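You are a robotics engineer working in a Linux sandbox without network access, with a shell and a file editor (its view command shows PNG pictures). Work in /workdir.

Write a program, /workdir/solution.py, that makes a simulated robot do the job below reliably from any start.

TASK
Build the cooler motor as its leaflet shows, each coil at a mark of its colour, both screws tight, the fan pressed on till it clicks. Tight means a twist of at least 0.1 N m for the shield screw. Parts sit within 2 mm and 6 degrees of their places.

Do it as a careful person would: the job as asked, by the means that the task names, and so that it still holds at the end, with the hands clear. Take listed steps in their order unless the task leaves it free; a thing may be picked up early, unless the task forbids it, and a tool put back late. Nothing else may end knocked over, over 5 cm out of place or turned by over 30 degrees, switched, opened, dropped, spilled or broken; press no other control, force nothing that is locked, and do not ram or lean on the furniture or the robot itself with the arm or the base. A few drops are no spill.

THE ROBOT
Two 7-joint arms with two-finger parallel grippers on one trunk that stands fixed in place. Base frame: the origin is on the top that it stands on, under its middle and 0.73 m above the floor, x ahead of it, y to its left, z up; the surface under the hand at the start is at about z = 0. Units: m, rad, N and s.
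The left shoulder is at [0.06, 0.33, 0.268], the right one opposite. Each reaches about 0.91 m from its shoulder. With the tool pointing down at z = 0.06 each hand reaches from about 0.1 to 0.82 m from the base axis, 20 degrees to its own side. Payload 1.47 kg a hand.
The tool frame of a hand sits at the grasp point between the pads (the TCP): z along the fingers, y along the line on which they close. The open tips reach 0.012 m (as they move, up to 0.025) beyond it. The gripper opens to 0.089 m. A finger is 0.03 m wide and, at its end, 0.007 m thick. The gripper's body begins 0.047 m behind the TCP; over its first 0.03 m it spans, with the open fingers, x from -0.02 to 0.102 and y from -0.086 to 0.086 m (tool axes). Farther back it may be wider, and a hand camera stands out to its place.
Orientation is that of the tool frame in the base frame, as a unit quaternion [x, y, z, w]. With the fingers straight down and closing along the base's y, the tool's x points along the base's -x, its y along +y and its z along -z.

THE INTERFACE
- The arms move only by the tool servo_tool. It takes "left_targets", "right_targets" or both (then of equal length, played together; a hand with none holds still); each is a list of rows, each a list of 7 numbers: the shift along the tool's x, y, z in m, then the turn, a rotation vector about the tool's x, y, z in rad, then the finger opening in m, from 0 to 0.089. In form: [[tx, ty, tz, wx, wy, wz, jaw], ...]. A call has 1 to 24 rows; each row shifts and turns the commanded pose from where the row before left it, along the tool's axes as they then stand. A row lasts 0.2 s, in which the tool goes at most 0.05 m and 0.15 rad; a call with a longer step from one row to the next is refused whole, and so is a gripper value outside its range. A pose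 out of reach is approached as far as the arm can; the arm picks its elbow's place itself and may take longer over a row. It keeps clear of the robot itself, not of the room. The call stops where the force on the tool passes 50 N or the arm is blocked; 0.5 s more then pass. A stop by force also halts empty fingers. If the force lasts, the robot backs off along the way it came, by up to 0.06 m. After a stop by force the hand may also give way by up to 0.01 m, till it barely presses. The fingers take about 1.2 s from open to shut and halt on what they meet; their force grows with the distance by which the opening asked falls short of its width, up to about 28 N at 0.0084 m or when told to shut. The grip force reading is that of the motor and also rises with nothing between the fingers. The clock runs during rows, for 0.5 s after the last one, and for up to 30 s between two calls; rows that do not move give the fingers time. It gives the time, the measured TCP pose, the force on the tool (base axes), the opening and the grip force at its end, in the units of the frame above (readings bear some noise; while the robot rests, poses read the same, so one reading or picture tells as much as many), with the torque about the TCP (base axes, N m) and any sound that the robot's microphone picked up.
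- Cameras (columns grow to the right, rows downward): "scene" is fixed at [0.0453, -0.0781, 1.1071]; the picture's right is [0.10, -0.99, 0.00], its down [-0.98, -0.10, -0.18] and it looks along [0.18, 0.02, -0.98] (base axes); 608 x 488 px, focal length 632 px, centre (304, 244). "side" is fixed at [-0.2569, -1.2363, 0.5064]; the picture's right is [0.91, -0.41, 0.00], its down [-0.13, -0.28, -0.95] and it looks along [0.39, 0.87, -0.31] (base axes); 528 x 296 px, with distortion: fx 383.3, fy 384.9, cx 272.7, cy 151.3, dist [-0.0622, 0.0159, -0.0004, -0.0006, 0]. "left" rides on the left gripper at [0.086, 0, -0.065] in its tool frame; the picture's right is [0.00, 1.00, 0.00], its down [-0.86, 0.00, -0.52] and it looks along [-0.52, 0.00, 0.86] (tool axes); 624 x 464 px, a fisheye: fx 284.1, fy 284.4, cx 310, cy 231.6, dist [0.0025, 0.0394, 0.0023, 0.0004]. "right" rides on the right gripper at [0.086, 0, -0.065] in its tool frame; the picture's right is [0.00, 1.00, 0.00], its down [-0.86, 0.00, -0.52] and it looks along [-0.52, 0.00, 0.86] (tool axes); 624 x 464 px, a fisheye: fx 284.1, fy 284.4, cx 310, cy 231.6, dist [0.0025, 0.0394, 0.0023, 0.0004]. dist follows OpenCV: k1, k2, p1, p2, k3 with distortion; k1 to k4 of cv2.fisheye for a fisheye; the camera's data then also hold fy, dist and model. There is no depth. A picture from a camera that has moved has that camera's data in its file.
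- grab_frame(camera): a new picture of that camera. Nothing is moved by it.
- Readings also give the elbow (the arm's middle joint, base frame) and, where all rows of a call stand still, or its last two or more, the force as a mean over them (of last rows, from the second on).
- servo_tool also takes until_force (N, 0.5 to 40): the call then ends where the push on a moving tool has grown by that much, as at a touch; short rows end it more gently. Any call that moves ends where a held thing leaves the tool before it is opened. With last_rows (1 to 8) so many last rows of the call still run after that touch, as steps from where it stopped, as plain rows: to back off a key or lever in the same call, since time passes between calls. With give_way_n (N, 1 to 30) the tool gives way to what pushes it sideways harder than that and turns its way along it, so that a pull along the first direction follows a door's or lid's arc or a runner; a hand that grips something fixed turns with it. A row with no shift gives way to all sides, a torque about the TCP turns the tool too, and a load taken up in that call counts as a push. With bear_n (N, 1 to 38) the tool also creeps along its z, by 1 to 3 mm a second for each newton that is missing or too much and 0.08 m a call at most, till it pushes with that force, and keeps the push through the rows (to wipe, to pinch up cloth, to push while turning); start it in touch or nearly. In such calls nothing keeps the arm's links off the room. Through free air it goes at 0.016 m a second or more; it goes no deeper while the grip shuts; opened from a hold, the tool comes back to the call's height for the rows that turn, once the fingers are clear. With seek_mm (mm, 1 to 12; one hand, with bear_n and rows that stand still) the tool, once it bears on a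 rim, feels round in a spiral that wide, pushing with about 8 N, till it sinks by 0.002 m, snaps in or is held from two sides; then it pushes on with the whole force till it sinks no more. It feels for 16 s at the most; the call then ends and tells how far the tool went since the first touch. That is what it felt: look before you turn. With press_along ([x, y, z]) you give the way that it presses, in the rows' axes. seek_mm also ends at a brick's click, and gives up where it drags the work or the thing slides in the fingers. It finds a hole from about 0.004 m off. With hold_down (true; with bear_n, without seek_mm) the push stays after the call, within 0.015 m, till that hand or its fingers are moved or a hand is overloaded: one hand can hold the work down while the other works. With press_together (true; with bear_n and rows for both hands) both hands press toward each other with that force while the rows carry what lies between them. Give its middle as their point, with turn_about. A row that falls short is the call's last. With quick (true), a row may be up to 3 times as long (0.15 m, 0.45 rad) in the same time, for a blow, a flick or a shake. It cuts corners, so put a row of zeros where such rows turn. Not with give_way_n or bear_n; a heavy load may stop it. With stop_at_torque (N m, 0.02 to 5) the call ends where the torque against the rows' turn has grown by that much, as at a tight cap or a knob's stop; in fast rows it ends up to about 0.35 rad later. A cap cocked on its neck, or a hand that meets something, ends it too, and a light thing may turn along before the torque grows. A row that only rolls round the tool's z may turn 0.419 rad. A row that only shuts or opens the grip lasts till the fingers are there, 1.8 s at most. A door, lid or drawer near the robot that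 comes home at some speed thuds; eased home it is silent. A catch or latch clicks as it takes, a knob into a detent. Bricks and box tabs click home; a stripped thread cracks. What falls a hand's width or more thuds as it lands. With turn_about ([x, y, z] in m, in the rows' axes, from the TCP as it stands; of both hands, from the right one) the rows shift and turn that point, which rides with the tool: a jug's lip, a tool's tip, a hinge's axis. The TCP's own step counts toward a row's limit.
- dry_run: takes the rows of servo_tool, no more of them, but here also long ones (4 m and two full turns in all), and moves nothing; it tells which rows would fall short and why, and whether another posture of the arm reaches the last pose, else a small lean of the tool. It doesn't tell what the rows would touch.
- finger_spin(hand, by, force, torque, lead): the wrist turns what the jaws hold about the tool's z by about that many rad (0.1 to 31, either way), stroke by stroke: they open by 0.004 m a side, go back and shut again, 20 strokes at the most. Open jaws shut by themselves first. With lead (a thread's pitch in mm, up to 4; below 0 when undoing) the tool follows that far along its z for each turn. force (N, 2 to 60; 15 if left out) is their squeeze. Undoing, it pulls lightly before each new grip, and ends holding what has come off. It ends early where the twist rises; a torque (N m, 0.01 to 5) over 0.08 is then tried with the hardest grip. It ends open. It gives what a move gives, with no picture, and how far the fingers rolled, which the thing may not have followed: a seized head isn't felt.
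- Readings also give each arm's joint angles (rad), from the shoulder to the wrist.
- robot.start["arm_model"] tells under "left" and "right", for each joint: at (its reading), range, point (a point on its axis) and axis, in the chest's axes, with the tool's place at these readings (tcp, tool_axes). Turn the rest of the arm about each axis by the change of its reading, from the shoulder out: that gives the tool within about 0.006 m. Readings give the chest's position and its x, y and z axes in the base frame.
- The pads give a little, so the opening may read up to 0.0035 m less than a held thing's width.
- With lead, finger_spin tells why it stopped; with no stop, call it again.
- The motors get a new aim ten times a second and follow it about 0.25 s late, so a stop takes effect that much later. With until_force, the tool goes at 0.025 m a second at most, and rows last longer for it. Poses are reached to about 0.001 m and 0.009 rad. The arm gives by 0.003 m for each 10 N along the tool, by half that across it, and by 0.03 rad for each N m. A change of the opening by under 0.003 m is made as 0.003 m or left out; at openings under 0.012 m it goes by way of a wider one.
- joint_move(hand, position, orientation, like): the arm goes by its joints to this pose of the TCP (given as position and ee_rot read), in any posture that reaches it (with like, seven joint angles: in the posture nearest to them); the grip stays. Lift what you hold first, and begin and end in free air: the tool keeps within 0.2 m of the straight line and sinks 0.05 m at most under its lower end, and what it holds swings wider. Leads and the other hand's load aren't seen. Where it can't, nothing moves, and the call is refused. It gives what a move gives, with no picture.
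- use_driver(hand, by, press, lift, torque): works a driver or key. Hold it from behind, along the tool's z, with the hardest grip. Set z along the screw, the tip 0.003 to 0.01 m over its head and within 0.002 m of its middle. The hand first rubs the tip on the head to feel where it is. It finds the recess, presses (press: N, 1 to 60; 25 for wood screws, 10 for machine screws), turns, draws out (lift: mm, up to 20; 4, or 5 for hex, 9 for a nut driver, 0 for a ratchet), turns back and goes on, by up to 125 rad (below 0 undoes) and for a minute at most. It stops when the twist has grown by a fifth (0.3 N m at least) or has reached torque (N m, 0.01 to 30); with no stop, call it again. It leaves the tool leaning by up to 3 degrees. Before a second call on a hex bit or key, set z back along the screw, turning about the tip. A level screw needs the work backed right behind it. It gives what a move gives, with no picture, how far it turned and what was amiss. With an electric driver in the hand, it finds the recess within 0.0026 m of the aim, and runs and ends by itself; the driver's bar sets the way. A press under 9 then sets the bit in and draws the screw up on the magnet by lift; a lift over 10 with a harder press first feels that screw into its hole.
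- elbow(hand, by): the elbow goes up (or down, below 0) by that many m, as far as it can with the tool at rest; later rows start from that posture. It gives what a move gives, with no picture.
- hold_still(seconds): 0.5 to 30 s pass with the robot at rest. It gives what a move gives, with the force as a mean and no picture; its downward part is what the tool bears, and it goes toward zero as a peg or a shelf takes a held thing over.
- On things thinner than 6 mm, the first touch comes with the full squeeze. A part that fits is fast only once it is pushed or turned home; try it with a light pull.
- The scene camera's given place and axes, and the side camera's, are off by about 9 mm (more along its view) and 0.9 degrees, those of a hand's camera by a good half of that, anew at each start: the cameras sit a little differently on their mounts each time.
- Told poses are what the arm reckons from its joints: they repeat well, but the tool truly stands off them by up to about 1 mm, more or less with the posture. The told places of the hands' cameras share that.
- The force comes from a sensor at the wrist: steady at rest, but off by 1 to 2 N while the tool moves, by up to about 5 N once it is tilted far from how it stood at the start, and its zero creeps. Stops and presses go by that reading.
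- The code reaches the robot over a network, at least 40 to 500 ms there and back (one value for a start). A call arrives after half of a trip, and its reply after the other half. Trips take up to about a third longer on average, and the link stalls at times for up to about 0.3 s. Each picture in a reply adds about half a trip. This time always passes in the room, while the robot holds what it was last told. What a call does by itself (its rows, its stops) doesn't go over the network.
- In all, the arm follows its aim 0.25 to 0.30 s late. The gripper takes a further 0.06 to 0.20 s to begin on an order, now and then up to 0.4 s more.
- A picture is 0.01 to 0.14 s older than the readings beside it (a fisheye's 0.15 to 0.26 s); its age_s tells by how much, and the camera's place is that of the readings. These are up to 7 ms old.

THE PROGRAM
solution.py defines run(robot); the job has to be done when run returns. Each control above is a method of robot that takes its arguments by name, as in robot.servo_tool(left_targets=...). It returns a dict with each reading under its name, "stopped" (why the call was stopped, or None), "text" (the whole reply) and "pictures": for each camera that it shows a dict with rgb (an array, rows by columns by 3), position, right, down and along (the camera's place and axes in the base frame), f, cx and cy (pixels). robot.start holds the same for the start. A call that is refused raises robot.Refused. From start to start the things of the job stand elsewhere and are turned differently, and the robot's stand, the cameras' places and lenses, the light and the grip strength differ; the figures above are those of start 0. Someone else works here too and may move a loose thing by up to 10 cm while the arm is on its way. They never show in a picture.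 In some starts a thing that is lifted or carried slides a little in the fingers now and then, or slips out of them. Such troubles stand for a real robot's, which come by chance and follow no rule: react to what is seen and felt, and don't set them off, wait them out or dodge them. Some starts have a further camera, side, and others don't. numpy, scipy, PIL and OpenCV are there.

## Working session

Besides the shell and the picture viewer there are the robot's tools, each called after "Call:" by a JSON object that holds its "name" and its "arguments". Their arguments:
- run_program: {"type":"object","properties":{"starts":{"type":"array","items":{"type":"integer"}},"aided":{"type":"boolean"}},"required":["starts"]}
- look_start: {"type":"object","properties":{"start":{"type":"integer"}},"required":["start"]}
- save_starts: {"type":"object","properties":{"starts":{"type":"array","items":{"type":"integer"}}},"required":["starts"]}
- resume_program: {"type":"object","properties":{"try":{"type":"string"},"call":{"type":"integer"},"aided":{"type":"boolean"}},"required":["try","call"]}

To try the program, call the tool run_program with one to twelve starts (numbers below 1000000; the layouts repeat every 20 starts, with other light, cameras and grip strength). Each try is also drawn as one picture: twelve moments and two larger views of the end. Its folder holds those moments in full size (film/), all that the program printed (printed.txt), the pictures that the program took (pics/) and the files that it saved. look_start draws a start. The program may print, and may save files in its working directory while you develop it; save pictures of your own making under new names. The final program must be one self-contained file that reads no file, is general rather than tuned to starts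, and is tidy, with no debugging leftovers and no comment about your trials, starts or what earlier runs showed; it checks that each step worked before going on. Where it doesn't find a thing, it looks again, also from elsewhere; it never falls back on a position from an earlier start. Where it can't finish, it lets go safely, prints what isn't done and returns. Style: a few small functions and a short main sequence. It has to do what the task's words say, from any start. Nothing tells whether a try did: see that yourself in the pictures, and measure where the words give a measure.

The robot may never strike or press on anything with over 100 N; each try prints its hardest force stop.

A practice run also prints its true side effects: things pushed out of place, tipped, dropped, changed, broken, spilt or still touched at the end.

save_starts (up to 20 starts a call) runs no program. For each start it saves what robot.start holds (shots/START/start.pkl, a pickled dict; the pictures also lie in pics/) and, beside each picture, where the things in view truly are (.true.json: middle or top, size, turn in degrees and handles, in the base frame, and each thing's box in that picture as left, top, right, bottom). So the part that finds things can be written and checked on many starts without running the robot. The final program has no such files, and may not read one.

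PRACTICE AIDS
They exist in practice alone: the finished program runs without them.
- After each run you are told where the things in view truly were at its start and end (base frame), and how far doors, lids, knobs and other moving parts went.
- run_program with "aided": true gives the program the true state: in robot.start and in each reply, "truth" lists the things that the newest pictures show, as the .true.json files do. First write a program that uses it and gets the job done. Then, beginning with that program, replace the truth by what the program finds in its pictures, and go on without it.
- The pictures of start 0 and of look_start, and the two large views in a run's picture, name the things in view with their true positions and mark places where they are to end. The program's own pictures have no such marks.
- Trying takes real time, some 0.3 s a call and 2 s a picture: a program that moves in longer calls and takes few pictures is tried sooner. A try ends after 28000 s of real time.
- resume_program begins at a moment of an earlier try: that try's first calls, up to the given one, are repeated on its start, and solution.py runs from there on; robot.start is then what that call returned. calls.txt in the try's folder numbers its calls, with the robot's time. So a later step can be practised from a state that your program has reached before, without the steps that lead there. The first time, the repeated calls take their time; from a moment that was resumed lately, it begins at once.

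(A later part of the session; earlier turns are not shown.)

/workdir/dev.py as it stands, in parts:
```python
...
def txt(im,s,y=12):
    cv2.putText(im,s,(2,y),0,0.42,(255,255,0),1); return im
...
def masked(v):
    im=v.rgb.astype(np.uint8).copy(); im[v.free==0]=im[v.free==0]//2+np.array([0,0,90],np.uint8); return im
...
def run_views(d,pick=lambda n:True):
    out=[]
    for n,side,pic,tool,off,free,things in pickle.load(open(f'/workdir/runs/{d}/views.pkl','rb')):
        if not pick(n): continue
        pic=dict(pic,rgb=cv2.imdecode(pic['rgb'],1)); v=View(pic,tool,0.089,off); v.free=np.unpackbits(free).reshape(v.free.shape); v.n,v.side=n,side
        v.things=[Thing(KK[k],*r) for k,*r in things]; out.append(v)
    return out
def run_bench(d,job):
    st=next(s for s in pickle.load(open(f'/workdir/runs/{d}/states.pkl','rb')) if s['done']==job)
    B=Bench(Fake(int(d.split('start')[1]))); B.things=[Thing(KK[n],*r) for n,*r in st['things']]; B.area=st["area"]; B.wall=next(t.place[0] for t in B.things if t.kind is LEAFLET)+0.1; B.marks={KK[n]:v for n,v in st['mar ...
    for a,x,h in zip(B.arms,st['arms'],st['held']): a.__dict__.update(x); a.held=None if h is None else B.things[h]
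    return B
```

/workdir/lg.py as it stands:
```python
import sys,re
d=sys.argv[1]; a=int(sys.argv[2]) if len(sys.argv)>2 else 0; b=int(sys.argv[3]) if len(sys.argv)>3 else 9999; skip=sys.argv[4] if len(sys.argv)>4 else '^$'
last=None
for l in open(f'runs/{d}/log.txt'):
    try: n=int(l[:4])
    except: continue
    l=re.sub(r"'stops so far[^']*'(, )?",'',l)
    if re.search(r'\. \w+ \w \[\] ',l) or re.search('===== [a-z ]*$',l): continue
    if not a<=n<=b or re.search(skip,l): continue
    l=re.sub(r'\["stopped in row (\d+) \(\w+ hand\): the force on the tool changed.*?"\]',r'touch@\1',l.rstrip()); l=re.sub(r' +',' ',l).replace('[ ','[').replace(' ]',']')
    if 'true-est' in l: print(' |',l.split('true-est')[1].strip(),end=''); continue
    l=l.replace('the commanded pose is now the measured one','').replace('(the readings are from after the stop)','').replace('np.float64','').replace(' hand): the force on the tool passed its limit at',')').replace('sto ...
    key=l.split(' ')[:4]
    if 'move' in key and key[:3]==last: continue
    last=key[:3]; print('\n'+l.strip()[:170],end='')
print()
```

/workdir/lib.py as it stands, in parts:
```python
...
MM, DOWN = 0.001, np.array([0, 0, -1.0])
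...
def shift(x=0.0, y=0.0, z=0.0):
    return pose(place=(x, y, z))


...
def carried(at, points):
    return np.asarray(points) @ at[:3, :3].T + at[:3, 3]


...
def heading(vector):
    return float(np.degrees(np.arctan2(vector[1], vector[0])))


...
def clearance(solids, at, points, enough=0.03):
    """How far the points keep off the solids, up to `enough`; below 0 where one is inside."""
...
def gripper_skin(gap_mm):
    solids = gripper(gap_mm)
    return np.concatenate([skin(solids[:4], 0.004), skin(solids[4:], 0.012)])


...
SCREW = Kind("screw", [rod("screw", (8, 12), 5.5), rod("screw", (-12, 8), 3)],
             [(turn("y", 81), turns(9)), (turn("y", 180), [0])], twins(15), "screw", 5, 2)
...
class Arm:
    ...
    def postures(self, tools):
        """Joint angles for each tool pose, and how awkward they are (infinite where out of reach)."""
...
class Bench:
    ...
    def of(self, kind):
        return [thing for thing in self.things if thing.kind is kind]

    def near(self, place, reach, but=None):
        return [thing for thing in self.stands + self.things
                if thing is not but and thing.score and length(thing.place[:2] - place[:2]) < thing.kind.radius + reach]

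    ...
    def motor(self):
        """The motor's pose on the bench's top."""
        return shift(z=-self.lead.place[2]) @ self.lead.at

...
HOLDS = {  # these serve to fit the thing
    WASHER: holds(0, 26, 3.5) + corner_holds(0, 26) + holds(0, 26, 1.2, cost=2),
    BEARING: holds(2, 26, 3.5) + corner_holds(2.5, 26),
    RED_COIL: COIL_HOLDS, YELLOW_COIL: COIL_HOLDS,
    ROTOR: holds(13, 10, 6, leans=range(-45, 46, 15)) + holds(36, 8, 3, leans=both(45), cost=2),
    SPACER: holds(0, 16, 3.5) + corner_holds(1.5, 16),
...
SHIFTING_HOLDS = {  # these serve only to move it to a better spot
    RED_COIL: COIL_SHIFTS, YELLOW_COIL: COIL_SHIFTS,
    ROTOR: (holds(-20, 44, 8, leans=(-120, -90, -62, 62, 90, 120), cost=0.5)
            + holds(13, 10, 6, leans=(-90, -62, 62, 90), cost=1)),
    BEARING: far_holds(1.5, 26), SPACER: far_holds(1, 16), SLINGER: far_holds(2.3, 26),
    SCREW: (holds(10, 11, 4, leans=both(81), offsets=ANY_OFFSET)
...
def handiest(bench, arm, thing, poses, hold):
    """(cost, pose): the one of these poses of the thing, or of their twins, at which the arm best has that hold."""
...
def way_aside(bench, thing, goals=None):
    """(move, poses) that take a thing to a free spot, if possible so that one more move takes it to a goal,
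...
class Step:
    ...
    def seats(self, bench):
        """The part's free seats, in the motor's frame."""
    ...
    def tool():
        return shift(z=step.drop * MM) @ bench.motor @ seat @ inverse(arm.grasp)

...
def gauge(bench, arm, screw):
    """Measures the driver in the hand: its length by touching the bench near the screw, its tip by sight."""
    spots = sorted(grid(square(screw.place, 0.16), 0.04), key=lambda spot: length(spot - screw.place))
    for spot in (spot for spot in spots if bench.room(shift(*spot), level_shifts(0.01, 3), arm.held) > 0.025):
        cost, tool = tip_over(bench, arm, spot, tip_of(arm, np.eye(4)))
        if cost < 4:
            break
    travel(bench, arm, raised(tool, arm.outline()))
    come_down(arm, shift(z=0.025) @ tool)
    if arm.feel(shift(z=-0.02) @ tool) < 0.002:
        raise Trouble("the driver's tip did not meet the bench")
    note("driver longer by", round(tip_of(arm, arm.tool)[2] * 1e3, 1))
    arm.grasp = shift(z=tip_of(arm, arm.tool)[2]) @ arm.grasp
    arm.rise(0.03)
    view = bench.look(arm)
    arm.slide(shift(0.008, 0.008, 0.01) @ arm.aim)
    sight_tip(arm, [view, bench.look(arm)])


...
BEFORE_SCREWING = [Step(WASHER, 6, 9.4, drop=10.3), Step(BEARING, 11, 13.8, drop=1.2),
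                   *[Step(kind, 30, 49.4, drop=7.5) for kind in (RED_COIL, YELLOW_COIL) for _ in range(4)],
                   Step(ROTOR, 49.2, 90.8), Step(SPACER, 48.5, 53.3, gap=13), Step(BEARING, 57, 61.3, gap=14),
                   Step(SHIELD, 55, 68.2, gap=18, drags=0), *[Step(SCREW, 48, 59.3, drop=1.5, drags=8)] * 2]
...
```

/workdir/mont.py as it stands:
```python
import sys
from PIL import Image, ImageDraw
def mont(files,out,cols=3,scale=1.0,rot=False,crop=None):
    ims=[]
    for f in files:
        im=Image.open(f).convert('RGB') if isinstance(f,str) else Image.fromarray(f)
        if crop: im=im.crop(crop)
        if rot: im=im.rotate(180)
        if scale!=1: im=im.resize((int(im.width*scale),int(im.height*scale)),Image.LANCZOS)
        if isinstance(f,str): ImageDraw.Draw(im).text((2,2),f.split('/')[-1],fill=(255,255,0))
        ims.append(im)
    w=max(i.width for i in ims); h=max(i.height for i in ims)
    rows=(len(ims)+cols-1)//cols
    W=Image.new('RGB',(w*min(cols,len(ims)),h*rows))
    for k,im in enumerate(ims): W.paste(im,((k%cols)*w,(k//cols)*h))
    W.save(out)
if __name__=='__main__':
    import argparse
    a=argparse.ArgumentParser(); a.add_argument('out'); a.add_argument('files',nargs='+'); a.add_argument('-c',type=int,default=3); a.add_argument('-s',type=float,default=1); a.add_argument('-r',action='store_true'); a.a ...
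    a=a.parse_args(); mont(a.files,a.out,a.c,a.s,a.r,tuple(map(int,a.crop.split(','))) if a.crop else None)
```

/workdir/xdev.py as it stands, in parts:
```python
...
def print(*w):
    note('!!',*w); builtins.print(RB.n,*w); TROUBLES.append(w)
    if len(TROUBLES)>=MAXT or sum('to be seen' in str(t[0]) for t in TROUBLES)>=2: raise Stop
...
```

```bash
cd /workdir && for s in 50 68 76 60 61 74; do echo "--- $s"; n=$(grep '===== job 17' runs/037_start$s/log.txt | awk '{print $1}'); m=$(grep '===== job 18' runs/037_start$s/log.txt | awk '{print $1}'); python lg.py 037_start$s $n ${m:-9999} 'hop|track|move|true-est|held|gap|confirm|touch@|changed by|servo_tool . ..stopped in row . ...... hand.: the torque|=====' | sed 's/ (.* hand): the torque grew.*/ TORQ/; s/ None//; s/stroke //; s/driver longer by/LONGER/' | grep -v 'servo_tool.*TORQ' | cut -c1-110 | tr '\n' ';' | cut -c1-2600; echo; done
```

```text
--- 50
;717 LONGER 2.7;721 tip [0. 3.5 176.6] [[-0.2, 3.1], [-0.4, 2.9]];732 touched [356.5 75.2 57.9] [356. 75. 48.];733 57.9 [-1.9 1.7 56.];737 57.4 [-1.6 2.2 55.4];741 56.0 [-1.4 2. 54.7];745 54.7 [-0.9 2.3 53.9];749 55.0 [-1.7 2.1 53.1];753 54.2 [-1.6 2.3 52.1];757 53.3 [-1.6 2.5 51.4];763 52.8 [-1.4 2.1 50.6];767 51.9 [1.4 0. 50.6] row 12 TORQ;773 LONGER -0.2;777 tip [-1.5 2.5 176.4] [[-1.9, 1.4], [-1.7, 1.9]];788 touched [357.2 -56.9 57.9] [356.9 -57.1 48.];789 57.9 [-0. 1.6 55.9];793 56.0 [-0.3 1.8 55.3];797 55.4 [-0.7 1.8 54.4];801 54.5 [-0.4 1.7 53.7];805 53.7 [-0.6 2.1 52.8];809 53.0 [-1.1 2.1 52.2];815 51.0 [-0.8 0.7 50.1];821 47.9 [-1. 0.1 46.3];822 !! the screw is not tight yet; trying again;828 LONGER -7.8;832 tip [1.5 2. 168.6] [[0.8, 0.3], [1.4, 1.0]];843 touched [356.8 -56.7 52.4] [356.7 -57.3 48.];845 52.4 [-0.6 0.2 51.] row 8 TORQ;

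--- 68
;764 LONGER -1.0;768 tip [-0.5 3. 172.9] [[-1.6, 2.0], [-1.4, 2.0]];779 touched [306.3 -55.7 57.8] [306.2 -54.2 48.];780 57.8 [-1.8 -2.1 56.1];784 57.2 [-1.9 -1.8 55.3];788 55.4 [-1.8 -2.5 54.6];794 55.1 [-1.7 -2.6 53.9];798 55.1 [-2.3 -2.6 53.1];802 54.2 [-2.5 -2.4 52.1];816 52.3 [-1.2 -2.4 51.5];822 52.6 [-1.2 -2.2 50.6];827 50.9 [0.5 -2.2 50.4] row 17 TORQ;833 LONGER -0.8;837 tip [-2.5 0.5 172.1] [[-3.2, -0.2], [-3.0, 1.0]];848 touched [304.9 76.6 58.3] [305.2 76.9 48.];849 58.3 [-0.9 -0.9 56.6];853 56.3 [-1. -0.8 55.6];857 55.9 [-0.8 -1.2 54.7];861 55.9 [-0.8 -1.5 54.1];865 53.3 [-0.9 -1.1 49.9];871 49.9 [-0.5 -1.8 49.4];872 !! the screw is not tight yet; trying again;878 LONGER -3.6;882 tip [-4.5 0.5 168.5] [[-5.2, -0.3], [-5.0, 0.3]];893 touched [304.9 76. 52.7] [304.9 77.1 48.];896 52.7 [-0. -2.1 51.9];902 52.3 [0.6 -2. 51.1];907 52.1 [0.6 -0.4 50.8] row 12 TORQ;

--- 76
;698 LONGER -0.6;702 tip [-3.5 -3. 172.7] [[-3.9, -2.2], [-4.0, -2.4]];713 touched [352.3 -25.9 57.9] [353.5 -24.7 48.];714 57.9 [-0.9 -1.2 56.2];718 57.5 [-1.7 -1.5 55.4];722 53.7 [-1. -1.9 53.1];726 53.1 [-1. -2.8 52.4];732 50.5 [-0.9 -1.3 48.4];733 !! the screw is not tight yet; trying again;739 LONGER -5.2;743 tip [-5.5 -2. 167.5] [[-6.1, -1.1], [-6.2, -1.0]];754 touched [353. -25.6 53.8] [353.9 -24.6 48.];791 53.6 [-1.1 -0.3 52.9];795 52.9 [-0.8 -0.4 52.3];801 52.7 [-1.1 -0.4 51.2];806 50.1 [-0.4 -0.2 48.4] row 23 TORQ;807 !! the screw is not tight yet; trying again;812 LONGER -2.4;816 tip [-6.5 -2. 165.1] [[-6.6, -0.7], [-6.7, -0.6]];827 touched [353.7 -25.5 51.8] [354.3 -24.8 48.];828 51.8 [-1.3 0.4 50.9] row 24 TORQ;834 LONGER -0.2;838 tip [-7. -2. 164.9] [[-7.8, -1.2], [-7.6, -1.1]];849 touched [351.7 -157.6 57.8] [352.5 -156.9 48.];850 57.8 [-0.5 0.3 56.];854 57.7 [-0.8 -0. 55.7];858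 53.5 [-0.3 -0.3 51.3];864 52.6 [-1.7 0. 50.8];890 51.7 [-1.3 -0.1 49.6];891 !! the screw is not tight yet; trying again;897 LONGER -4.3;898 !! the driver slipped out; trying again;907 driver black 6 [(0.417, -0.218, 0.66)];950 LONGER 2.6;954 tip [-0.5 -2.5 175.7] [[-0.6, -1.7], [-1.1, -2.1]];965 touched [352. -158. 54.1] [352.5 -156.7 48.];1002 53.8 [-0. -2.2 53.2];1006 54.1 [-0.9 -2.2 52.5];1012 52.4 [-0.9 -1.8 51.7];1018 52.3 [-1.1 -1.5 50.9];1023 51.3 [2.5 0.1 50.5] row 13 TORQ;

--- 60
;596 LONGER 2.6;600 tip [-2.5 3.5 176.8] [[-2.7, 3.2], [-2.8, 3.4]];611 touched [345.3 -23.7 57.8] [345.4 -23.5 48.];612 57.8 [-1.5 1.6 55.6];624 56.8 [-0.7 1.6 54.2];634 55.3 [-1.1 2. 53.2];644 53.2 [-2.4 2.8 51.9];670 52.2 [-3.1 2.4 50.9];706 49.4 [1.3 -4.6 47.1];707 !! the screw is not tight yet; trying again;713 LONGER -2.6;717 tip [1. 3. 174.2] [[0.2, 2.2], [0.2, 2.2]];728 touched [345.2 -23.4 54.6] [345.9 -23.3 48.];765 54.6 [-1.8 3. 52.7];775 53.1 [-1.1 2.2 51.6];779 53.2 [-0.8 2.1 50.5];787 50.7 [-4. -0.9 49.7] row 8 TORQ;788 !! the screw is not tight yet; trying again;793 LONGER -1.2;797 tip [-5. 2.5 173.] [[-6.0, 2.3], [-6.1, 2.2]];808 touched [345.3 -23.6 52.2] [346. -23.4 48.];809 52.2 [-1.5 -1.9 51.1] row 10 TORQ;815 LONGER -0.2;819 tip [-4. 2. 172.8] [[-4.8, 0.3], [-4.3, 0.6]];830 touched [358.1 -154.7 58.1] [357.8 -154.8 48.];831 58.1 [-1.5 2.1 56.4];865 54.5 [-0.5 -5.2 50.1];887 49.2 [-0.2 -9.1 -0.1];888 !! the screw is not tight yet; trying again;893 LONGER -0.5;897 tip [8.5 1. 172.3] [[8.3, 0.3], [8.3, 0.2]];908 touched [358.7 -154.4 57.5] [358.2 -154.9 48.];945 57.7 [0.5 1.3 56.];951 57.0 [-0.4 1.2 55.2];975 55.2 [-0.5 0.8 54.3];987 54.5 [1.3 0.9 53.2];991 53.3 [0.4 1.1 52.2];1001 53.1 [-0.2 1.4 51.1];1015 51.0 [-1.3 2.1 50.4];1041 50.9 [-0.6 1.8 49.4];1042 !! the screw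 is not tight yet; trying again;1047 LONGER -2.1;1051 tip [-3.5 3. 170.2] [[-4.2, 1.5], [-4.1, 1.4]];1062 touched [359. -155. 51.3] [358.7 -154.9 48.];1064 51.3 [1. -0.8 50.9] row 5 TORQ;

--- 61
;578 LONGER 4.1;582 tip [1. -4. 177.4] [[0.5, -5.2], [0.4, -3.9]];593 touched [359.6 -123.3 58.1] [360.8 -123.4 47.9];594 58.1 [-0.4 -0.8 56.1];600 57.3 [0.1 -0.8 55.4];604 56.5 [0.3 -1. 54.9];622 56.1 [0.6 -0.8 54.1];654 54.3 [-1.2 0. 53.6];658 53.6 [-0.8 -0.3 52.8];662 52.9 [-0.6 -0.7 52.];668 52.1 [-0.4 -0.1 50.9];674 51.9 [0.6 -0.8 50.4] row 14 TORQ;680 LONGER -0.6;684 tip [-2. 0.5 176.8] [[-2.5, -0.1], [-2.6, -0.3]];695 touched [355.6 -255.5 57.8] [357.4 -255.1 48.1];696 57.8 [-1.9 -0.4 56.4];700 58.1 [-2.3 -0.6 55.2];714 56.2 [-2.8 -0.6 54.3];718 55.9 [-1.7 -0.3 53.8];722 54.5 [-2.1 -0.2 53.1];726 54.0 [-2.2 -0.5 52.2];730 53.0 [-2.2 -0.6 51.5];736 52.1 [-1.8 -0.4 50.4];742 51.5 [-2.6 -0.9 49.8] row 19 TORQ;

--- 74
;859 LONGER 0.6;863 tip [-2.5 4.5 174.4] [[-2.5, 3.1], [-2.4, 3.0]];874 touched [306.3 76.3 57.7] [304.6 75.4 47.9];875 57.7 [-0.7 -1.2 56.2];887 56.8 [0.2 -1.7 55.4];915 56.2 [1.2 -1.5 54.6];921 52.8 [0.8 -0.1 50.7];937 50.7 [1.2 -1.1 50.];969 50.8 [1.3 -0.9 49.6];970 !! the screw is not tight yet; trying again;976 LONGER -3.7;980 tip [-9.5 1. 170.7] [[-10.4, -0.1], [-10.4, -0.1]];991 touched [306.1 74.7 52.1] [304.8 75.5 47.9];994 52.1 [1.3 -2.1 49.6];995 !! the screw is not tight yet; trying again;1001 LONGER -4.0;1005 tip [-13.5 1.5 166.8] [[-13.8, 0.6], [-14.1, 0.8]];1016 touched [306. 76.1 53.4] [304.7 75.4 47.9];
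```

```bash
cd /workdir && f(){ python lg.py 037_start$1 $2 $3 'track|move|true-est|held|gap|confirm|touch@|changed by|=====' | sed 's/ (.* hand): the torque grew.*/ TORQ/; s/ None//; s/^[0-9]* hop//; s/driver longer by/LONGER/' | cut -c1-110 | tr '\n' ';' | cut -c1-2300; echo; echo; }; f 77 654 780; f 60 611 707; f 60 830 890; f 74 874 970
```

```text
;654 touched [356.2 74.5 58.3] [355.8 74.3 48.];655 stroke 58.3 [-0.6 0.6 56.3]; [0. 0.] 1.7; [1.2 0.] 1.8; [0.6 1.] 1.8; [-0.6 1.] 0.8; [-1.2 0.] 1.3; [-0.6 -1.] 1.6; [0.6 -1.] 1.8; [2.3 0.] 1.7; [1.9 1.4] 1.9; [0.7 2.2] 1.7; [-0.7 2.2] -1.0;681 stroke 56.7 [-0.7 1. 55.4];685 stroke 55.6 [-0.9 1.1 53.3]; [0. 0.] 1.7; [1.2 0.] 1.6; [0.6 1.] 1.5; [-0.6 1.] -0.2;697 stroke 54.3 [0.2 0.5 51.9]; [0. 0.] 2.0; [1.2 0.] 1.9; [0.6 1.] 1.9; [-0.6 1.] 0.2; [-1.2 0.] 0.9; [-0.6 -1.] 1.9; [0.6 -1.] 2.0; [2.3 0.] 1.9; [1.9 1.4] 1.9; [0.7 2.2] 1.2; [-0.7 2.2] -1.2;725 stroke 52.1 [-1.2 1.8 51.2]; [0. 0.] 1.9; [1.2 0.] 1.4; [0.6 1.] 0.9; [-0.6 1.] 1.6; [-1.2 0.] 1.6; [-0.6 -1.] 1.8; [0.6 -1.] 1.7; [2.3 0.] 1.8; [1.9 1.4] 1.7; [0.7 2.2] -0.0;751 stroke 52.4 [-0.5 0.9 50.2]; [0. 0.] 1.9; [1.2 0.] 1.7; [0.6 1.] 1.6; [-0.6 1.] 0.3; [-1.2 0.] 0.6; [-0.6 -1.] 1.7; [0.6 -1.] 1.8; [2.3 0.] 1.6; [1.9 1.4] 1.7; [0.7 2.2] -0.2;777 stroke 51.2 [-0.1 0.6 48.8];778 !! the screw is not tight yet; trying again;


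;611 touched [345.3 -23.7 57.8] [345.4 -23.5 48.];612 stroke 57.8 [-1.5 1.6 55.6]; [0. 0.] 1.9; [1.2 0.] 1.9; [0.6 1.] 2.0; [-0.6 1.] -0.0;624 stroke 56.8 [-0.7 1.6 54.2]; [0. 0.] 1.6; [1.2 0.] 1.9; [0.6 1.] -0.2;634 stroke 55.3 [-1.1 2. 53.2]; [0. 0.] 0.6; [1.2 0.] 1.7; [0.6 1.] -1.2;644 stroke 53.2 [-2.4 2.8 51.9]; [0. 0.] 2.0; [1.2 0.] 2.0; [0.6 1.] 0.8; [-0.6 1.] 0.5; [-1.2 0.] 2.2; [-0.6 -1.] 2.0; [0.6 -1.] 1.6; [2.3 0.] 2.0; [1.9 1.4] 2.0; [0.7 2.2] -0.9;670 stroke 52.2 [-3.1 2.4 50.9]; [0. 0.] 1.1; [1.2 0.] 1.3; [0.6 1.] 1.3; [-0.6 1.] 1.5; [-1.2 0.] 1.7; [-0.6 -1.] 1.8; [0.6 -1.] 1.4; [2.3 0.] 1.7; [1.9 1.4] 1.7; [0.7 2.2] 1.1; [-0.7 2.2] 1.6; [-1.9 1.4] 1.5; [-2.3 0.] 1.6; [-1.9 -1.4] 1.8; [-0.7 -2.2] -2.8;706 stroke 49.4 [1.3 -4.6 47.1];707 !! the screw is not tight yet; trying again;


;830 touched [358.1 -154.7 58.1] [357.8 -154.8 48.];831 stroke 58.1 [-1.5 2.1 56.4]; [0. 0.] 1.6; [1.2 0.] 1.2; [0.6 1.] 1.8; [-0.6 1.] 1.7; [-1.2 0.] 1.5; [-0.6 -1.] 1.5; [0.6 -1.] 1.7; [2.3 0.] 1.5; [1.9 1.4] 1.5; [0.7 2.2] 0.4; [-0.7 2.2] 1.5; [-1.9 1.4] 1.4; [-2.3 0.] 1.6; [-1.9 -1.4] 1.7; [-0.7 -2.2] -3.1;865 stroke 54.5 [-0.5 -5.2 50.1]; [0. 0.] 3.2; [1.2 0.] 4.9; [0.6 1.] 1.7; [-0.6 1.] 1.8; [-1.2 0.] 1.9; [-0.6 -1.] 1.8; [0.6 -1.] 1.7; [2.3 0.] -2.4;887 stroke 49.2 [-0.2 -9.1 -0.1];888 !! the screw is not tight yet; trying again;


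;874 touched [306.3 76.3 57.7] [304.6 75.4 47.9];875 stroke 57.7 [-0.7 -1.2 56.2]; [0. 0.] 2.1; [1.2 0.] 1.9; [0.6 1.] 1.8; [-0.6 1.] -0.6;887 stroke 56.8 [0.2 -1.7 55.4]; [0. 0.] 1.6; [1.2 0.] 1.8; [0.6 1.] 1.9; [-0.6 1.] 1.9; [-1.2 0.] 1.8; [-0.6 -1.] 1.9; [0.6 -1.] 1.8; [2.3 0.] 1.9; [1.9 1.4] 1.9; [0.7 2.2] 1.9; [-0.7 2.2] 1.9; [-1.9 1.4] -0.4;915 stroke 56.2 [1.2 -1.5 54.6];921 stroke 52.8 [0.8 -0.1 50.7]; [0. 0.] 1.9; [1.2 0.] 2.2; [0.6 1.] 2.0; [-0.6 1.] 0.3; [-1.2 0.] -1.2;937 stroke 50.7 [1.2 -1.1 50.]; [0. 0.] 1.7; [1.2 0.] 1.7; [0.6 1.] 1.5; [-0.6 1.] 1.9; [-1.2 0.] 1.7; [-0.6 -1.] 1.5; [0.6 -1.] 1.6; [2.3 0.] 1.7; [1.9 1.4] 1.9; [0.7 2.2] 1.8; [-0.7 2.2] 1.3; [-1.9 1.4] 0.5; [-2.3 0.] -0.5;969 stroke 50.8 [1.3 -0.9 49.6];970 !! the screw is not tight yet; trying again;
```

```bash
cd /workdir && python lg.py 037_start78 405 446 'track|held|gap|touch@' | cut -c1-220 | head -50; grep -E "^ *[0-9]+ (screw|leaflet) \[" runs/037_start47/log.txt | head; python lg.py 037_start47 536 576 'track|held|gap|touch@' | cut -c1-200 | head -40
```

```text
406 confirm shield 0.86 [0.2 -0.5 -0. 0. 0. 0.2] | [0.1 -0.8 0.] yaw -25.0 -115 tilt 0 | [0.8 -1.6 1.7] yaw -54.0 -144 tilt 0
415 . servo_tool l touch@13 [-0.2 0.6 0.3]
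417 move spacer inf None
421 confirm spacer 0.46 [0. -2.1 0. 0. -0. 1.4] | [0.9 0.1 0.5] yaw -45.0 64 tilt 0
424 confirm spacer 0.37 [0. 0.1 -0. 0. 0. -1.8] | [0.8 -0. 0.5] yaw -45.0 62 tilt 0
428 . servo_tool r ["right hand out of reach, approached as far as the arm can: row 1 (row 1: the arm would meet the robot's body; short by 0.016 m and 0.0 rad)"] [-1.5 0
429 . servo_tool r ["right hand out of reach, approached as far as the arm can: row 1 (row 1: the arm would meet the robot's body; short by 0.019 m and 0.0 rad)"] [-1.3 0
430 . servo_tool r ["right hand out of reach, approached as far as the arm can: row 1 (row 1: the arm would meet the robot's body; short by 0.019 m and 0.0 rad)"] [-1.1 0
432 . servo_tool r ["right hand out of reach, approached as far as the arm can: row 1 (row 1: the arm would meet the robot's body; short by 0.02 m and 0.0 rad)"] [-1.2 0.
433 !! the right arm finds no way; trying again
434 . servo_tool r ["right hand out of reach, approached as far as the arm can: row 1 (row 1: the arm would meet the robot's body; short by 0.019 m and 0.0 rad)"] [-1.2 0
435 . servo_tool r ["right hand out of reach, approached as far as the arm can: row 1 (row 1: the arm would meet the robot's body; short by 0.019 m and 0.0 rad)"] [-1.3 0
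436 . servo_tool r ["right hand out of reach, approached as far as the arm can: row 1 (row 1: the arm would meet the robot's body; short by 0.019 m and 0.0 rad)"] [-1.3 0
438 . servo_tool r ["right hand out of reach, approached as far as the arm can: row 1 (row 1: the arm would meet the robot's body; short by 0.02 m and 0.0 rad)"] [-1.1 0.
439 !! the right arm finds no way; trying again
440 . servo_tool r ["right hand out of reach, approached as far as the arm can: row 1 (row 1: the arm would meet the robot's body; short by 0.019 m and 0.0 rad)"] [-1.3 0
441 . servo_tool r ["right hand out of reach, approached as far as the arm can: row 1 (row 1: the arm would meet the robot's body; short by 0.019 m and 0.0 rad)"] [-1.2 0
442 . servo_tool r ["right hand out of reach, approached as far as the arm can: row 1 (row 1: the arm would meet the robot's body; short by 0.019 m and 0.0 rad)"] [-1.4 0
444 . servo_tool r ["right hand out of reach, approached as far as the arm can: row 1 (row 1: the arm would meet the robot's body; short by 0.02 m and 0.0 rad)"] [-1.3 0.
445 !! the right arm finds no way; trying again
446 . servo_tool r ["right hand out of reach, approached as far as the arm can: row 1 (row 1: the arm would meet the robot's body; short by 0.019 m and 0.0 rad)"] [-1.3 0
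  67 leaflet [0.6305 0.0063 0.132 ] 0 1.0 0.83
  67 screw [ 0.606  -0.326   0.0048] -126 0.16 0.5
  67 screw [ 0.5865 -0.2295  0.0048] 162 0.16 0.49

538 . servo_tool r touch@6 [-0.4 -0.1 1.]
538 left 12.6 [-0.5 -0.1]
539 . servo_tool r touch@3 [-0.1 0. 0.8]
539 left 12.6 [-0.5 0.]
541 . servo_tool r touch@6 [-0.3 0.1 0.8]
541 hop [0. 0.] 2.4
543 hop [1.2 0.] -3.2
544 . servo_tool r touch@6 [-0.4 -0.3 1.3]
544 left 4.6 [1.7 0.]
545 . servo_tool r touch@4 [-0.5 -0.4 1.]
545 left 4.6 [1.7 -0.1]
547 left -2.4 [-1. 0.7]
553 . servo_tool r touch@13 [-0.2 -0.2 0.9]
553 proud 0.8
554 ===== job 16 t 1457.5 real 3082 cpu 275
555 move screw inf None
555 !! neither hand gets at the screw or its place; trying again
565 screw screw 11 [(0.442, -0.151, -0.08), (0.747, -0.373, 0.02), (0.748, -0.353, -0.02), (0.746, -0.408, -0.17), (0.77, -0.19, -0.01), (0.772, -0.295, -0.1), (0.587, -0
565 move screw inf None
565 !! neither hand gets at the screw or its place; trying again
574 screw screw 9 [(0.448, -0.15, -0.16), (0.459, -0.313, -0.09), (0.748, -0.366, 0.07), (0.747, -0.324, 0.05), (0.749, -0.406, -0.14), (0.775, -0.193, 0.04), (0.771, -0.
574 move screw inf None
574 !! neither hand gets at the screw or its place; trying again
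```

```bash
cd /workdir && python lg.py 037_start63 525 720 'track|held|gap|touch@|move|hop' | cut -c1-170 | head -70; ls runs/037_start63
```

```text
526 . servo_tool r touch@13 [-0.3 -0.2 0.]
526 proud 0.3
531 shield off by [-0.3 0.4 0. -0. 0. 0.7]
531 ===== job 15 t 1235.6 real 2632 cpu 295
534 confirm screw 0.52 [0.5 0. 0. 0. 0. 0.] | [-25. 181.3 -0.8] yaw -46.0 144 tilt 81
537 confirm screw 0.58 [0.5 0. 0. 0. 0. 0.] | [-25.5 181.3 -0.8] yaw -46.0 144 tilt 81
542 !! the screw slipped out; trying again
553 screw screw 24 [(0.324, 0.017, 0.34), (0.28, 0.013, -0.12), (0.352, 0.06, -0.23), (0.339, 0.005, 0.53), (0.344, 0.098, -0.04), (0.22, 0.117, 0.12), (0.219, 0.177, 0.1
556 confirm screw 0.5 [-0.5 -1. 0. 0. 0. 0.] | [0. 0.3 -0.8] yaw -46.0 -45 tilt 81
559 confirm screw 0.55 [0. 0.5 0. 0. 0. 0.] | [0. -0.2 -0.8] yaw -46.0 -45 tilt 81 | [0.9 0.7 0.] yaw 86.0 -4 tilt 0 | [0.4 -0.3 -0.4] yaw -92.0 -96 tilt 3 | [-0.3 -0.7 0
573 lug [2.2 -1.]
576 . servo_tool l touch@13 [0. 0.1 -0.3]
576 left 3.7 [0.9 -0.]
577 . servo_tool l touch@3 [0.1 0.1 -0.1]
577 left 3.7 [0.9 -0.1]
579 left -2.1 [-3.4 -0.1]
585 . servo_tool l touch@12 [-0.1 0.8 -0.4]
585 proud 0.2
586 ===== job 16 t 1374.3 real 2928 cpu 327
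587 !! neither hand gets at the screw or its place; trying again
597 screw screw 21 [(0.185, -0.09, -0.06), (0.263, 0.027, 0.22), (0.326, 0.017, 0.18), (0.343, 0.091, 0.08), (0.333, 0.028, 0.2), (0.339, 0.005, 0.33), (0.218, 0.118, 0.0
601 confirm screw 0.52 [0. -0.5 0. 0. 0. 0.] | [-44.6 -8.8 43.2] yaw -91.0 99 tilt 0 | [-44.6 -8.8 43.2] yaw -91.0 99 tilt 0
604 !! the screw is not where it was; trying again
615 screw screw 21 [(0.185, -0.091, -0.04), (0.325, 0.016, 0.08), (0.264, 0.026, 0.19), (0.355, 0.031, 0.05), (0.355, 0.067, -0.19), (0.338, 0.006, 0.26), (0.25, 0.155, 0
619 confirm screw 0.51 [0.5 -1. -0. -0. -0. -9.] | [-44.6 -8.8 43.2] yaw -91.0 90 tilt 0 | [-44.6 -8.8 43.2] yaw -91.0 90 tilt 0
622 !! the screw is not where it was; trying again
633 screw screw 20 [(0.385, -0.093, 0.0), (0.261, 0.026, 0.2), (0.325, 0.016, 0.17), (0.355, 0.029, 0.15), (0.355, 0.067, -0.18), (0.339, 0.006, 0.18), (0.25, 0.156, 0.19
633 screw other 19 [(0.364, -0.116, 0.07), (0.426, -0.165, -0.04), (0.172, -0.112, -0.04), (0.363, -0.131, 0.03), (0.172, -0.117, -0.11), (0.172, -0.146, -0.06), (0.173, 
651 screw screw 24 [(0.187, -0.276, 0.04), (0.183, -0.088, -0.06), (0.385, -0.095, -0.05), (0.401, -0.27, -0.03), (0.291, 0.118, 0.13), (0.311, 0.113, 0.26), (0.251, 0.05
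654 !! the screw is not where it was; trying again
663 screw screw 10 [(0.36, 0.045, -0.14), (0.338, 0.009, 0.06), (0.327, 0.115, -0.07), (0.297, 0.117, 0.02), (0.235, -0.045, 0.14), (0.248, 0.073, 0.24), (0.247, 0.064, 0
666 !! the screw is not where it was; trying again
675 screw screw 9 [(0.329, 0.117, -0.04), (0.248, 0.075, 0.15), (0.247, 0.058, 0.16), (0.304, 0.119, 0.12), (0.339, 0.005, 0.13), (0.234, -0.041, 0.09), (0.283, -0.036, 0
678 !! the screw is not where it was; trying again
687 screw screw 10 [(0.33, 0.117, -0.03), (0.246, 0.072, 0.18), (0.251, 0.057, 0.17), (0.234, -0.044, 0.11), (0.295, 0.121, 0.16), (0.333, -0.006, 0.38), (0.301, 0.125, 0
687 !! neither hand gets at the screw or its place; trying again
696 screw screw 20 [(0.185, -0.091, -0.05), (0.263, 0.026, 0.25), (0.331, 0.026, 0.33), (0.339, 0.005, 0.17), (0.349, 0.084, 0.01), (0.349, 0.033, -0.15), (0.219, 0.119, 
700 confirm screw 0.39 [5.5 -12. 1. -0. -0. 17.9] | [-42.1 -17.8 -13.8] yaw -91.0 108 tilt 0
703 confirm screw 0.5 [1.5 -8. -57. 0. 0. -9.] | [-43.6 -9.8 43.2] yaw -91.0 99 tilt 0
703 !! there is no room for the fingers at the screw; trying again
706 confirm screw 0.53 [0.5 -1. 0. 0. 0. 0.] | [-44.1 -8.8 43.2] yaw -91.0 99 tilt 0 | [-44.1 -8.8 43.2] yaw -91.0 99 tilt 0
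709 !! the screw is not where it was; trying again
720 screw screw 22 [(0.384, -0.093, 0.04), (0.263, 0.022, 0.22), (0.324, 0.018, 0.17), (0.354, 0.031, 0.04), (0.355, 0.067, -0.19), (0.338, 0.006, 0.13), (0.25, 0.155, 0.
720 screw other 15 [(0.364, -0.117, 0.07), (0.172, -0.112, -0.03), (0.425, -0.185, -0.04), (0.428, -0.161, 0.02), (0.17, -0.155, -0.03), (0.175, -0.167, 0.11), (0.296, 0.
calls.txt
film
film.png
log.txt
pics
printed.txt
snap0.jpg
snap1.jpg
solution.py
states.pkl
views.pkl
```

```bash
cd /workdir && cat > t82.py <<'EOF'
from dev import *
import sys
d=sys.argv[1]; ns=[int(a) for a in sys.argv[2:]]
V=run_views(d,lambda n:n in ns)
ims=[txt(masked(v),f'{v.n} {v.side}') for v in V]
while len(ims)%3: ims.append(ims[0]*0)
cv2.imwrite('v/a.jpg',np.vstack([np.hstack(ims[i:i+3]) for i in range(0,len(ims),3)])[...,::-1])
for v in V: print(v.n,v.tool[:3,3],v.tool[:3,2],v.tool[:3,0])
EOF
python t82.py 037_start63 601 604 619 622 700 703; python lg.py 037_start63 586 605 | cut -c1-200 | head -20
```

```text
601 [ 0.3526 -0.0796  0.1446] [ 0.0037  0.0013 -1.    ] [-0.1555  0.9878  0.0007]
604 [ 0.3416 -0.015   0.0568] [ 0.0039  0.0012 -1.    ] [-0.1553  0.9879  0.0006]
619 [ 0.352  -0.0794  0.1448] [-0.0013  0.0001 -1.    ] [-0.1593  0.9872  0.0003]
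622 [ 0.3382 -0.0155  0.0564] [-0.002 -0.    -1.   ] [-0.0043  1.     -0.    ]
700 [0.3309 0.0204 0.1477] [ 0.0011  0.7655 -0.6434] [0.0034 0.6434 0.7655]
703 [ 0.3422 -0.0042  0.1166] [-0.2329  0.728  -0.6449] [-0.2013  0.6127  0.7643]

586 ===== job 16 t 1374.3 real 2928 cpu 327
587 move screw inf None
587 !! neither hand gets at the screw or its place; trying again
597 screw screw 21 [(0.185, -0.09, -0.06), (0.263, 0.027, 0.22), (0.326, 0.017, 0.18), (0.343, 0.091, 0.08), (0.333, 0.028, 0.2), (0.339, 0.005, 0.33), (0.218, 0.118, 0.0
597 move screw inf None
601 confirm screw 0.52 [0. -0.5 0. 0. 0. 0.] | [-44.6 -8.8 43.2] yaw -91.0 99 tilt 0 | [-44.6 -8.8 43.2] yaw -91.0 99 tilt 0
604 !! the screw is not where it was; trying again
```

View /workdir/v/a.jpg

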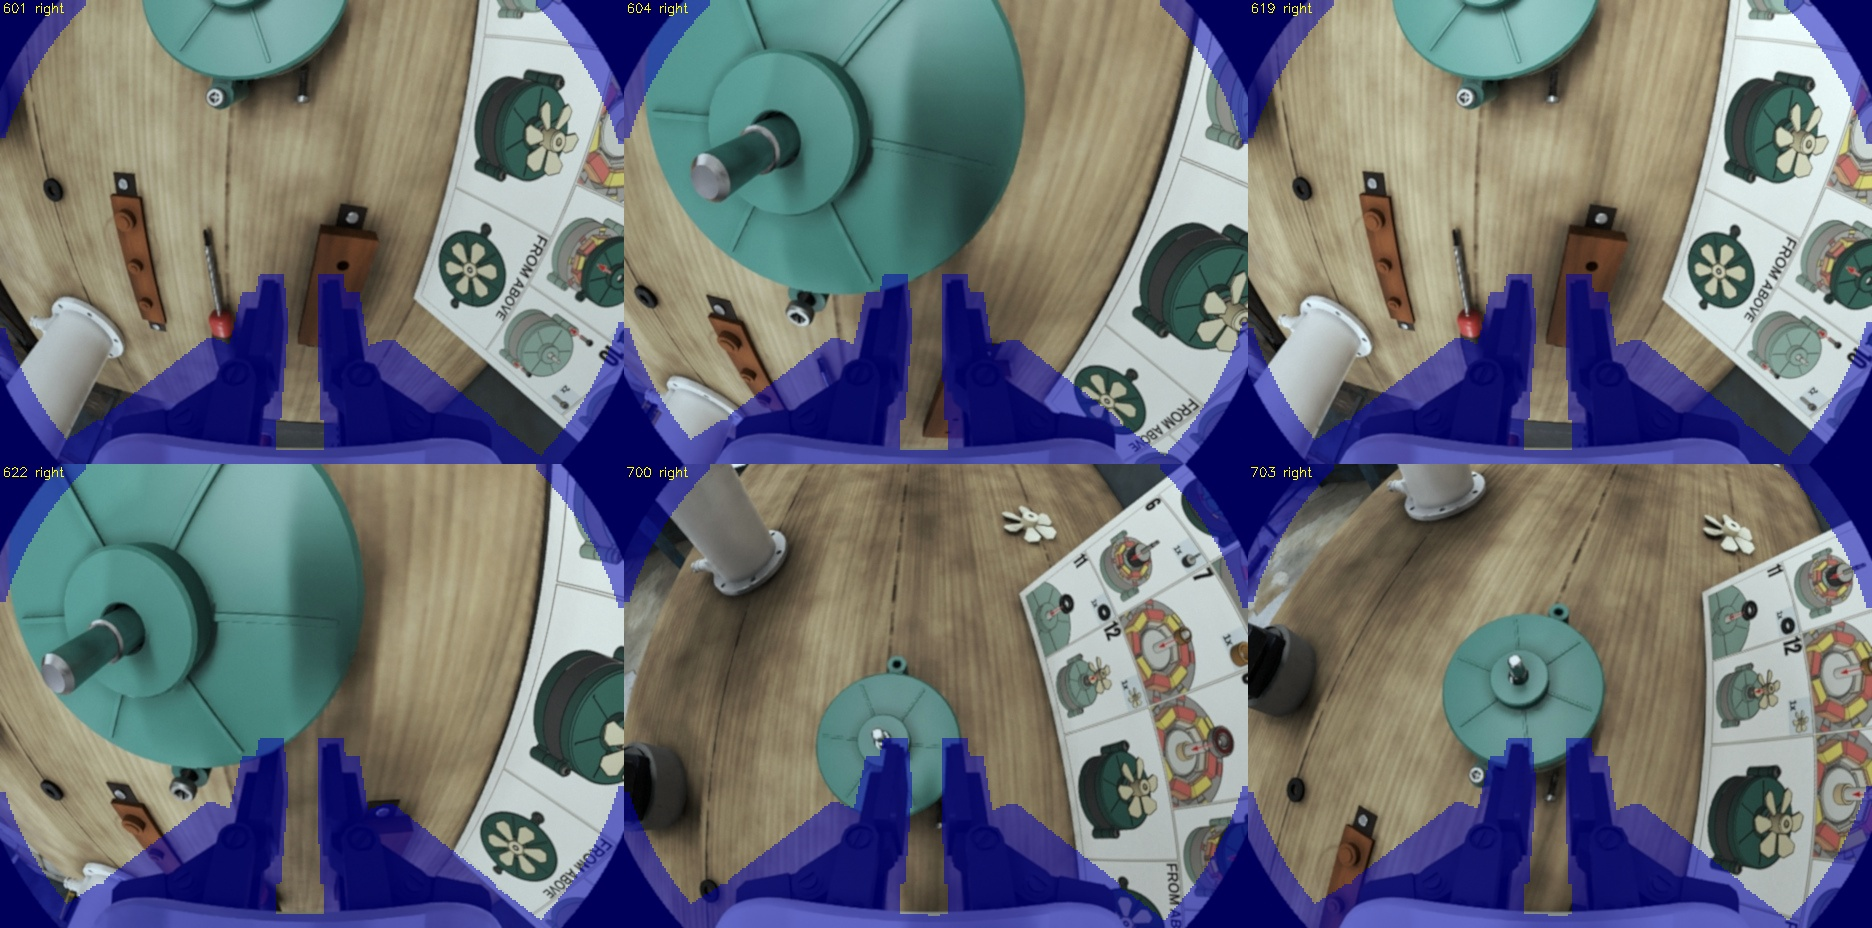

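```bash
cd /workdir && cat > t83.py <<'EOF'
from dev import *
import lib,sys
lib.note=lambda *a: None
for d in ('037_start47','037_start63'):
    B=run_bench(d,16); step=[s for s in BEFORE_SCREWING if s.kind is SCREW][0]
    th=[t for t in B.of(SCREW) if not t.fitted][0]; print(d,th.place,heading(th.at[:3,0]),th.at[:3,2], B.wall)
    goals=[shift(z=step.drop*MM)@B.motor@s for s in step.seats(B)]
    for arm in B.arms:
        print(arm.side,'goal',handiest(B,arm,th,goals,HOLDS[SCREW][0])[0])
        res=[(round(handiest(B,arm,th,[th.at],h)[0],1),i,h.cost) for i,h in enumerate(HOLDS[SCREW]+SHIFTING_HOLDS[SCREW])]
        print([r for r in res if np.isfinite(r[0])])
    t=time.time(); w=way_aside(B,th,dict.fromkeys(B.arms,goals)); print(w is not None,time.time()-t); w=way_aside(B,th); print(w is not None)
EOF
python t83.py 2>&1 | cut -c1-400
```

```text
037_start47 [ 0.5865 -0.2295  0.0048] 162.0 [-0.9393  0.3052  0.1564] 0.730544606764432
left goal 0.9567430631696612
[]
right goal 1.5025173347756744
[]
False 11.50864839553833
False
037_start63 [0.3386 0.0053 0.0048] -90.00000000000001 [-0.     -0.9877  0.1564] 0.6575116215845583
left goal 1.4721892472089297
[]
right goal 1.0900045742592477
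[]
False 22.28518509864807
False
```

```bash
cd /workdir && cat > t84.py <<'EOF'
from dev import *
import lib,sys
lib.note=lambda *a: None
for d in ('037_start47','037_start63'):
    B=run_bench(d,16); th=[t for t in B.of(SCREW) if not t.fitted][0]; arm=B.arms[1]; out=[]
    for i,h in enumerate(HOLDS[SCREW]+SHIFTING_HOLDS[SCREW]):
        hand=gripper_skin(round(h.opening/MM))
        for tw in SCREW.twins:
            tool=th.at@tw@h.tool; low=carried(tool,hand)[:,2].min()
            if tool[2,2]<-.5 and abs(tool[2,1])<.3 and low>-.003:
                pts=carried(tool,hand); cl=[(clearance(t.kind.solids,t.at,pts),t.kind.name) for t in B.near(tool[:3,3],.25,th)]
                out.append((round(min(cl)[0]*1e3,1),min(cl)[1],i,round(h.width*1e3),round(low*1e3,1),tool[:3,2].round(2),tool[:3,0].round(2),round(float(arm.postures([tool])[1][0]),1)))
    print(d); [print(o) for o in sorted(out,key=lambda o:-o[0])[:8]]
EOF
python t84.py 2>&1 | cut -c1-200; grep -o '"name": "shield screw[^}]*}' -r shots/7/pics/*.true.json | head -3 | cut -c1-300; python t82.py 037_start47 $(python - <<'EOF'
from dev import *
V=run_views('037_start47',lambda n:555<n<566); print(*[v.n for v in V][:3])
EOF
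)
```

```text
037_start47
(5.1, 'leaflet', 28, 24, np.float64(-2.9), array([ 0.17,  0.81, -0.57]), array([0.3 , 0.51, 0.81]), 0.5)
(5.1, 'leaflet', 37, 24, np.float64(-2.9), array([ 0.17,  0.81, -0.57]), array([0.3 , 0.51, 0.81]), 0.5)
(3.4, 'leaflet', 25, 24, np.float64(-2.8), array([ 0.14,  0.76, -0.63]), array([0.31, 0.57, 0.76]), 0.5)
(3.4, 'leaflet', 34, 24, np.float64(-2.8), array([ 0.14,  0.76, -0.63]), array([0.31, 0.57, 0.76]), 0.5)
(-1.3, 'leaflet', 31, 24, np.float64(-2.7), array([ 0.11,  0.71, -0.7 ]), array([0.32, 0.64, 0.7 ]), 0.5)
(-1.5, 'leaflet', 42, 24, np.float64(-2.0), array([ 0.06,  0.59, -0.81]), array([-0.34, -0.75, -0.57]), 0.3)
(-1.5, 'leaflet', 51, 24, np.float64(-2.0), array([ 0.06,  0.59, -0.81]), array([-0.34, -0.75, -0.57]), 0.3)
(-2.6, 'leaflet', 45, 24, np.float64(-1.8), array([ 0.03,  0.52, -0.86]), array([-0.34, -0.8 , -0.49]), 0.3)
037_start63
(7.7, 'screw', 2, 11, np.float64(-1.6), array([-0.26,  0.01, -0.97]), array([ 0.04,  1.  , -0.01]), 0.1)
(5.9, 'screw', 6, 11, np.float64(-1.6), array([-0.26,  0.01, -0.97]), array([-0.04, -1.  ,  0.01]), 0.2)
(-0.7, 'housing', 4, 11, np.float64(-1.6), array([-0.26,  0.01, -0.97]), array([-0.04, -1.  ,  0.01]), 0.2)
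(-1.3, 'housing', 0, 11, np.float64(-2.5), array([-0.13,  0.77, -0.63]), array([0.22, 0.64, 0.74]), 0.6)
(-1.4, 'shield', 1, 11, np.float64(2.4), array([-0., -0., -1.]), array([0., 1., 0.]), 0.0)
(-1.4, 'screw', 2, 11, np.float64(2.4), array([-0., -0., -1.]), array([0., 1., 0.]), 0.0)
(-1.6, 'shield', 1, 11, np.float64(-1.6), array([-0.26,  0.01, -0.97]), array([ 0.04,  1.  , -0.01]), 0.1)
(-2.4, 'shield', 17, 6, np.float64(-1.7), array([-0.26,  0.01, -0.97]), array([ 0.04,  1.  , -0.01]), 0.1)
shots/7/pics/000_left.true.json:"name": "shield screw", "centre": [0.587, -0.228, 0.004], "size": [0.011, 0.011, 0.024], "yaw": -80.0, "tilt": 81, "foot_top_z": [-0.004, 0.012]}
shots/7/pics/000_right.true.json:"name": "shield screw", "centre": [0.587, -0.228, 0.004], "size": [0.011, 0.011, 0.024], "yaw": -80.0, "tilt": 81, "foot_top_z": [-0.004, 0.012], "box": [291, 259, 301, 273]}
shots/7/pics/000_scene.true.json:"name": "shield screw", "centre": [0.587, -0.228, 0.004], "size": [0.011, 0.011, 0.024], "yaw": -80.0, "tilt": 81, "foot_top_z": [-0.004, 0.012]}
558 [ 0.5197 -0.2799  0.1449] [ 0.3748 -0.002  -0.9271] [ 0.9271 -0.0031  0.3748]
560 [ 0.6217 -0.2888  0.1447] [ 0.3248  0.1871 -0.9271] [0.8015 0.4659 0.3748]
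563 [ 0.5838 -0.2105  0.1396] [ 0.5569  0.3216 -0.7658] [0.663  0.3833 0.6431]
```

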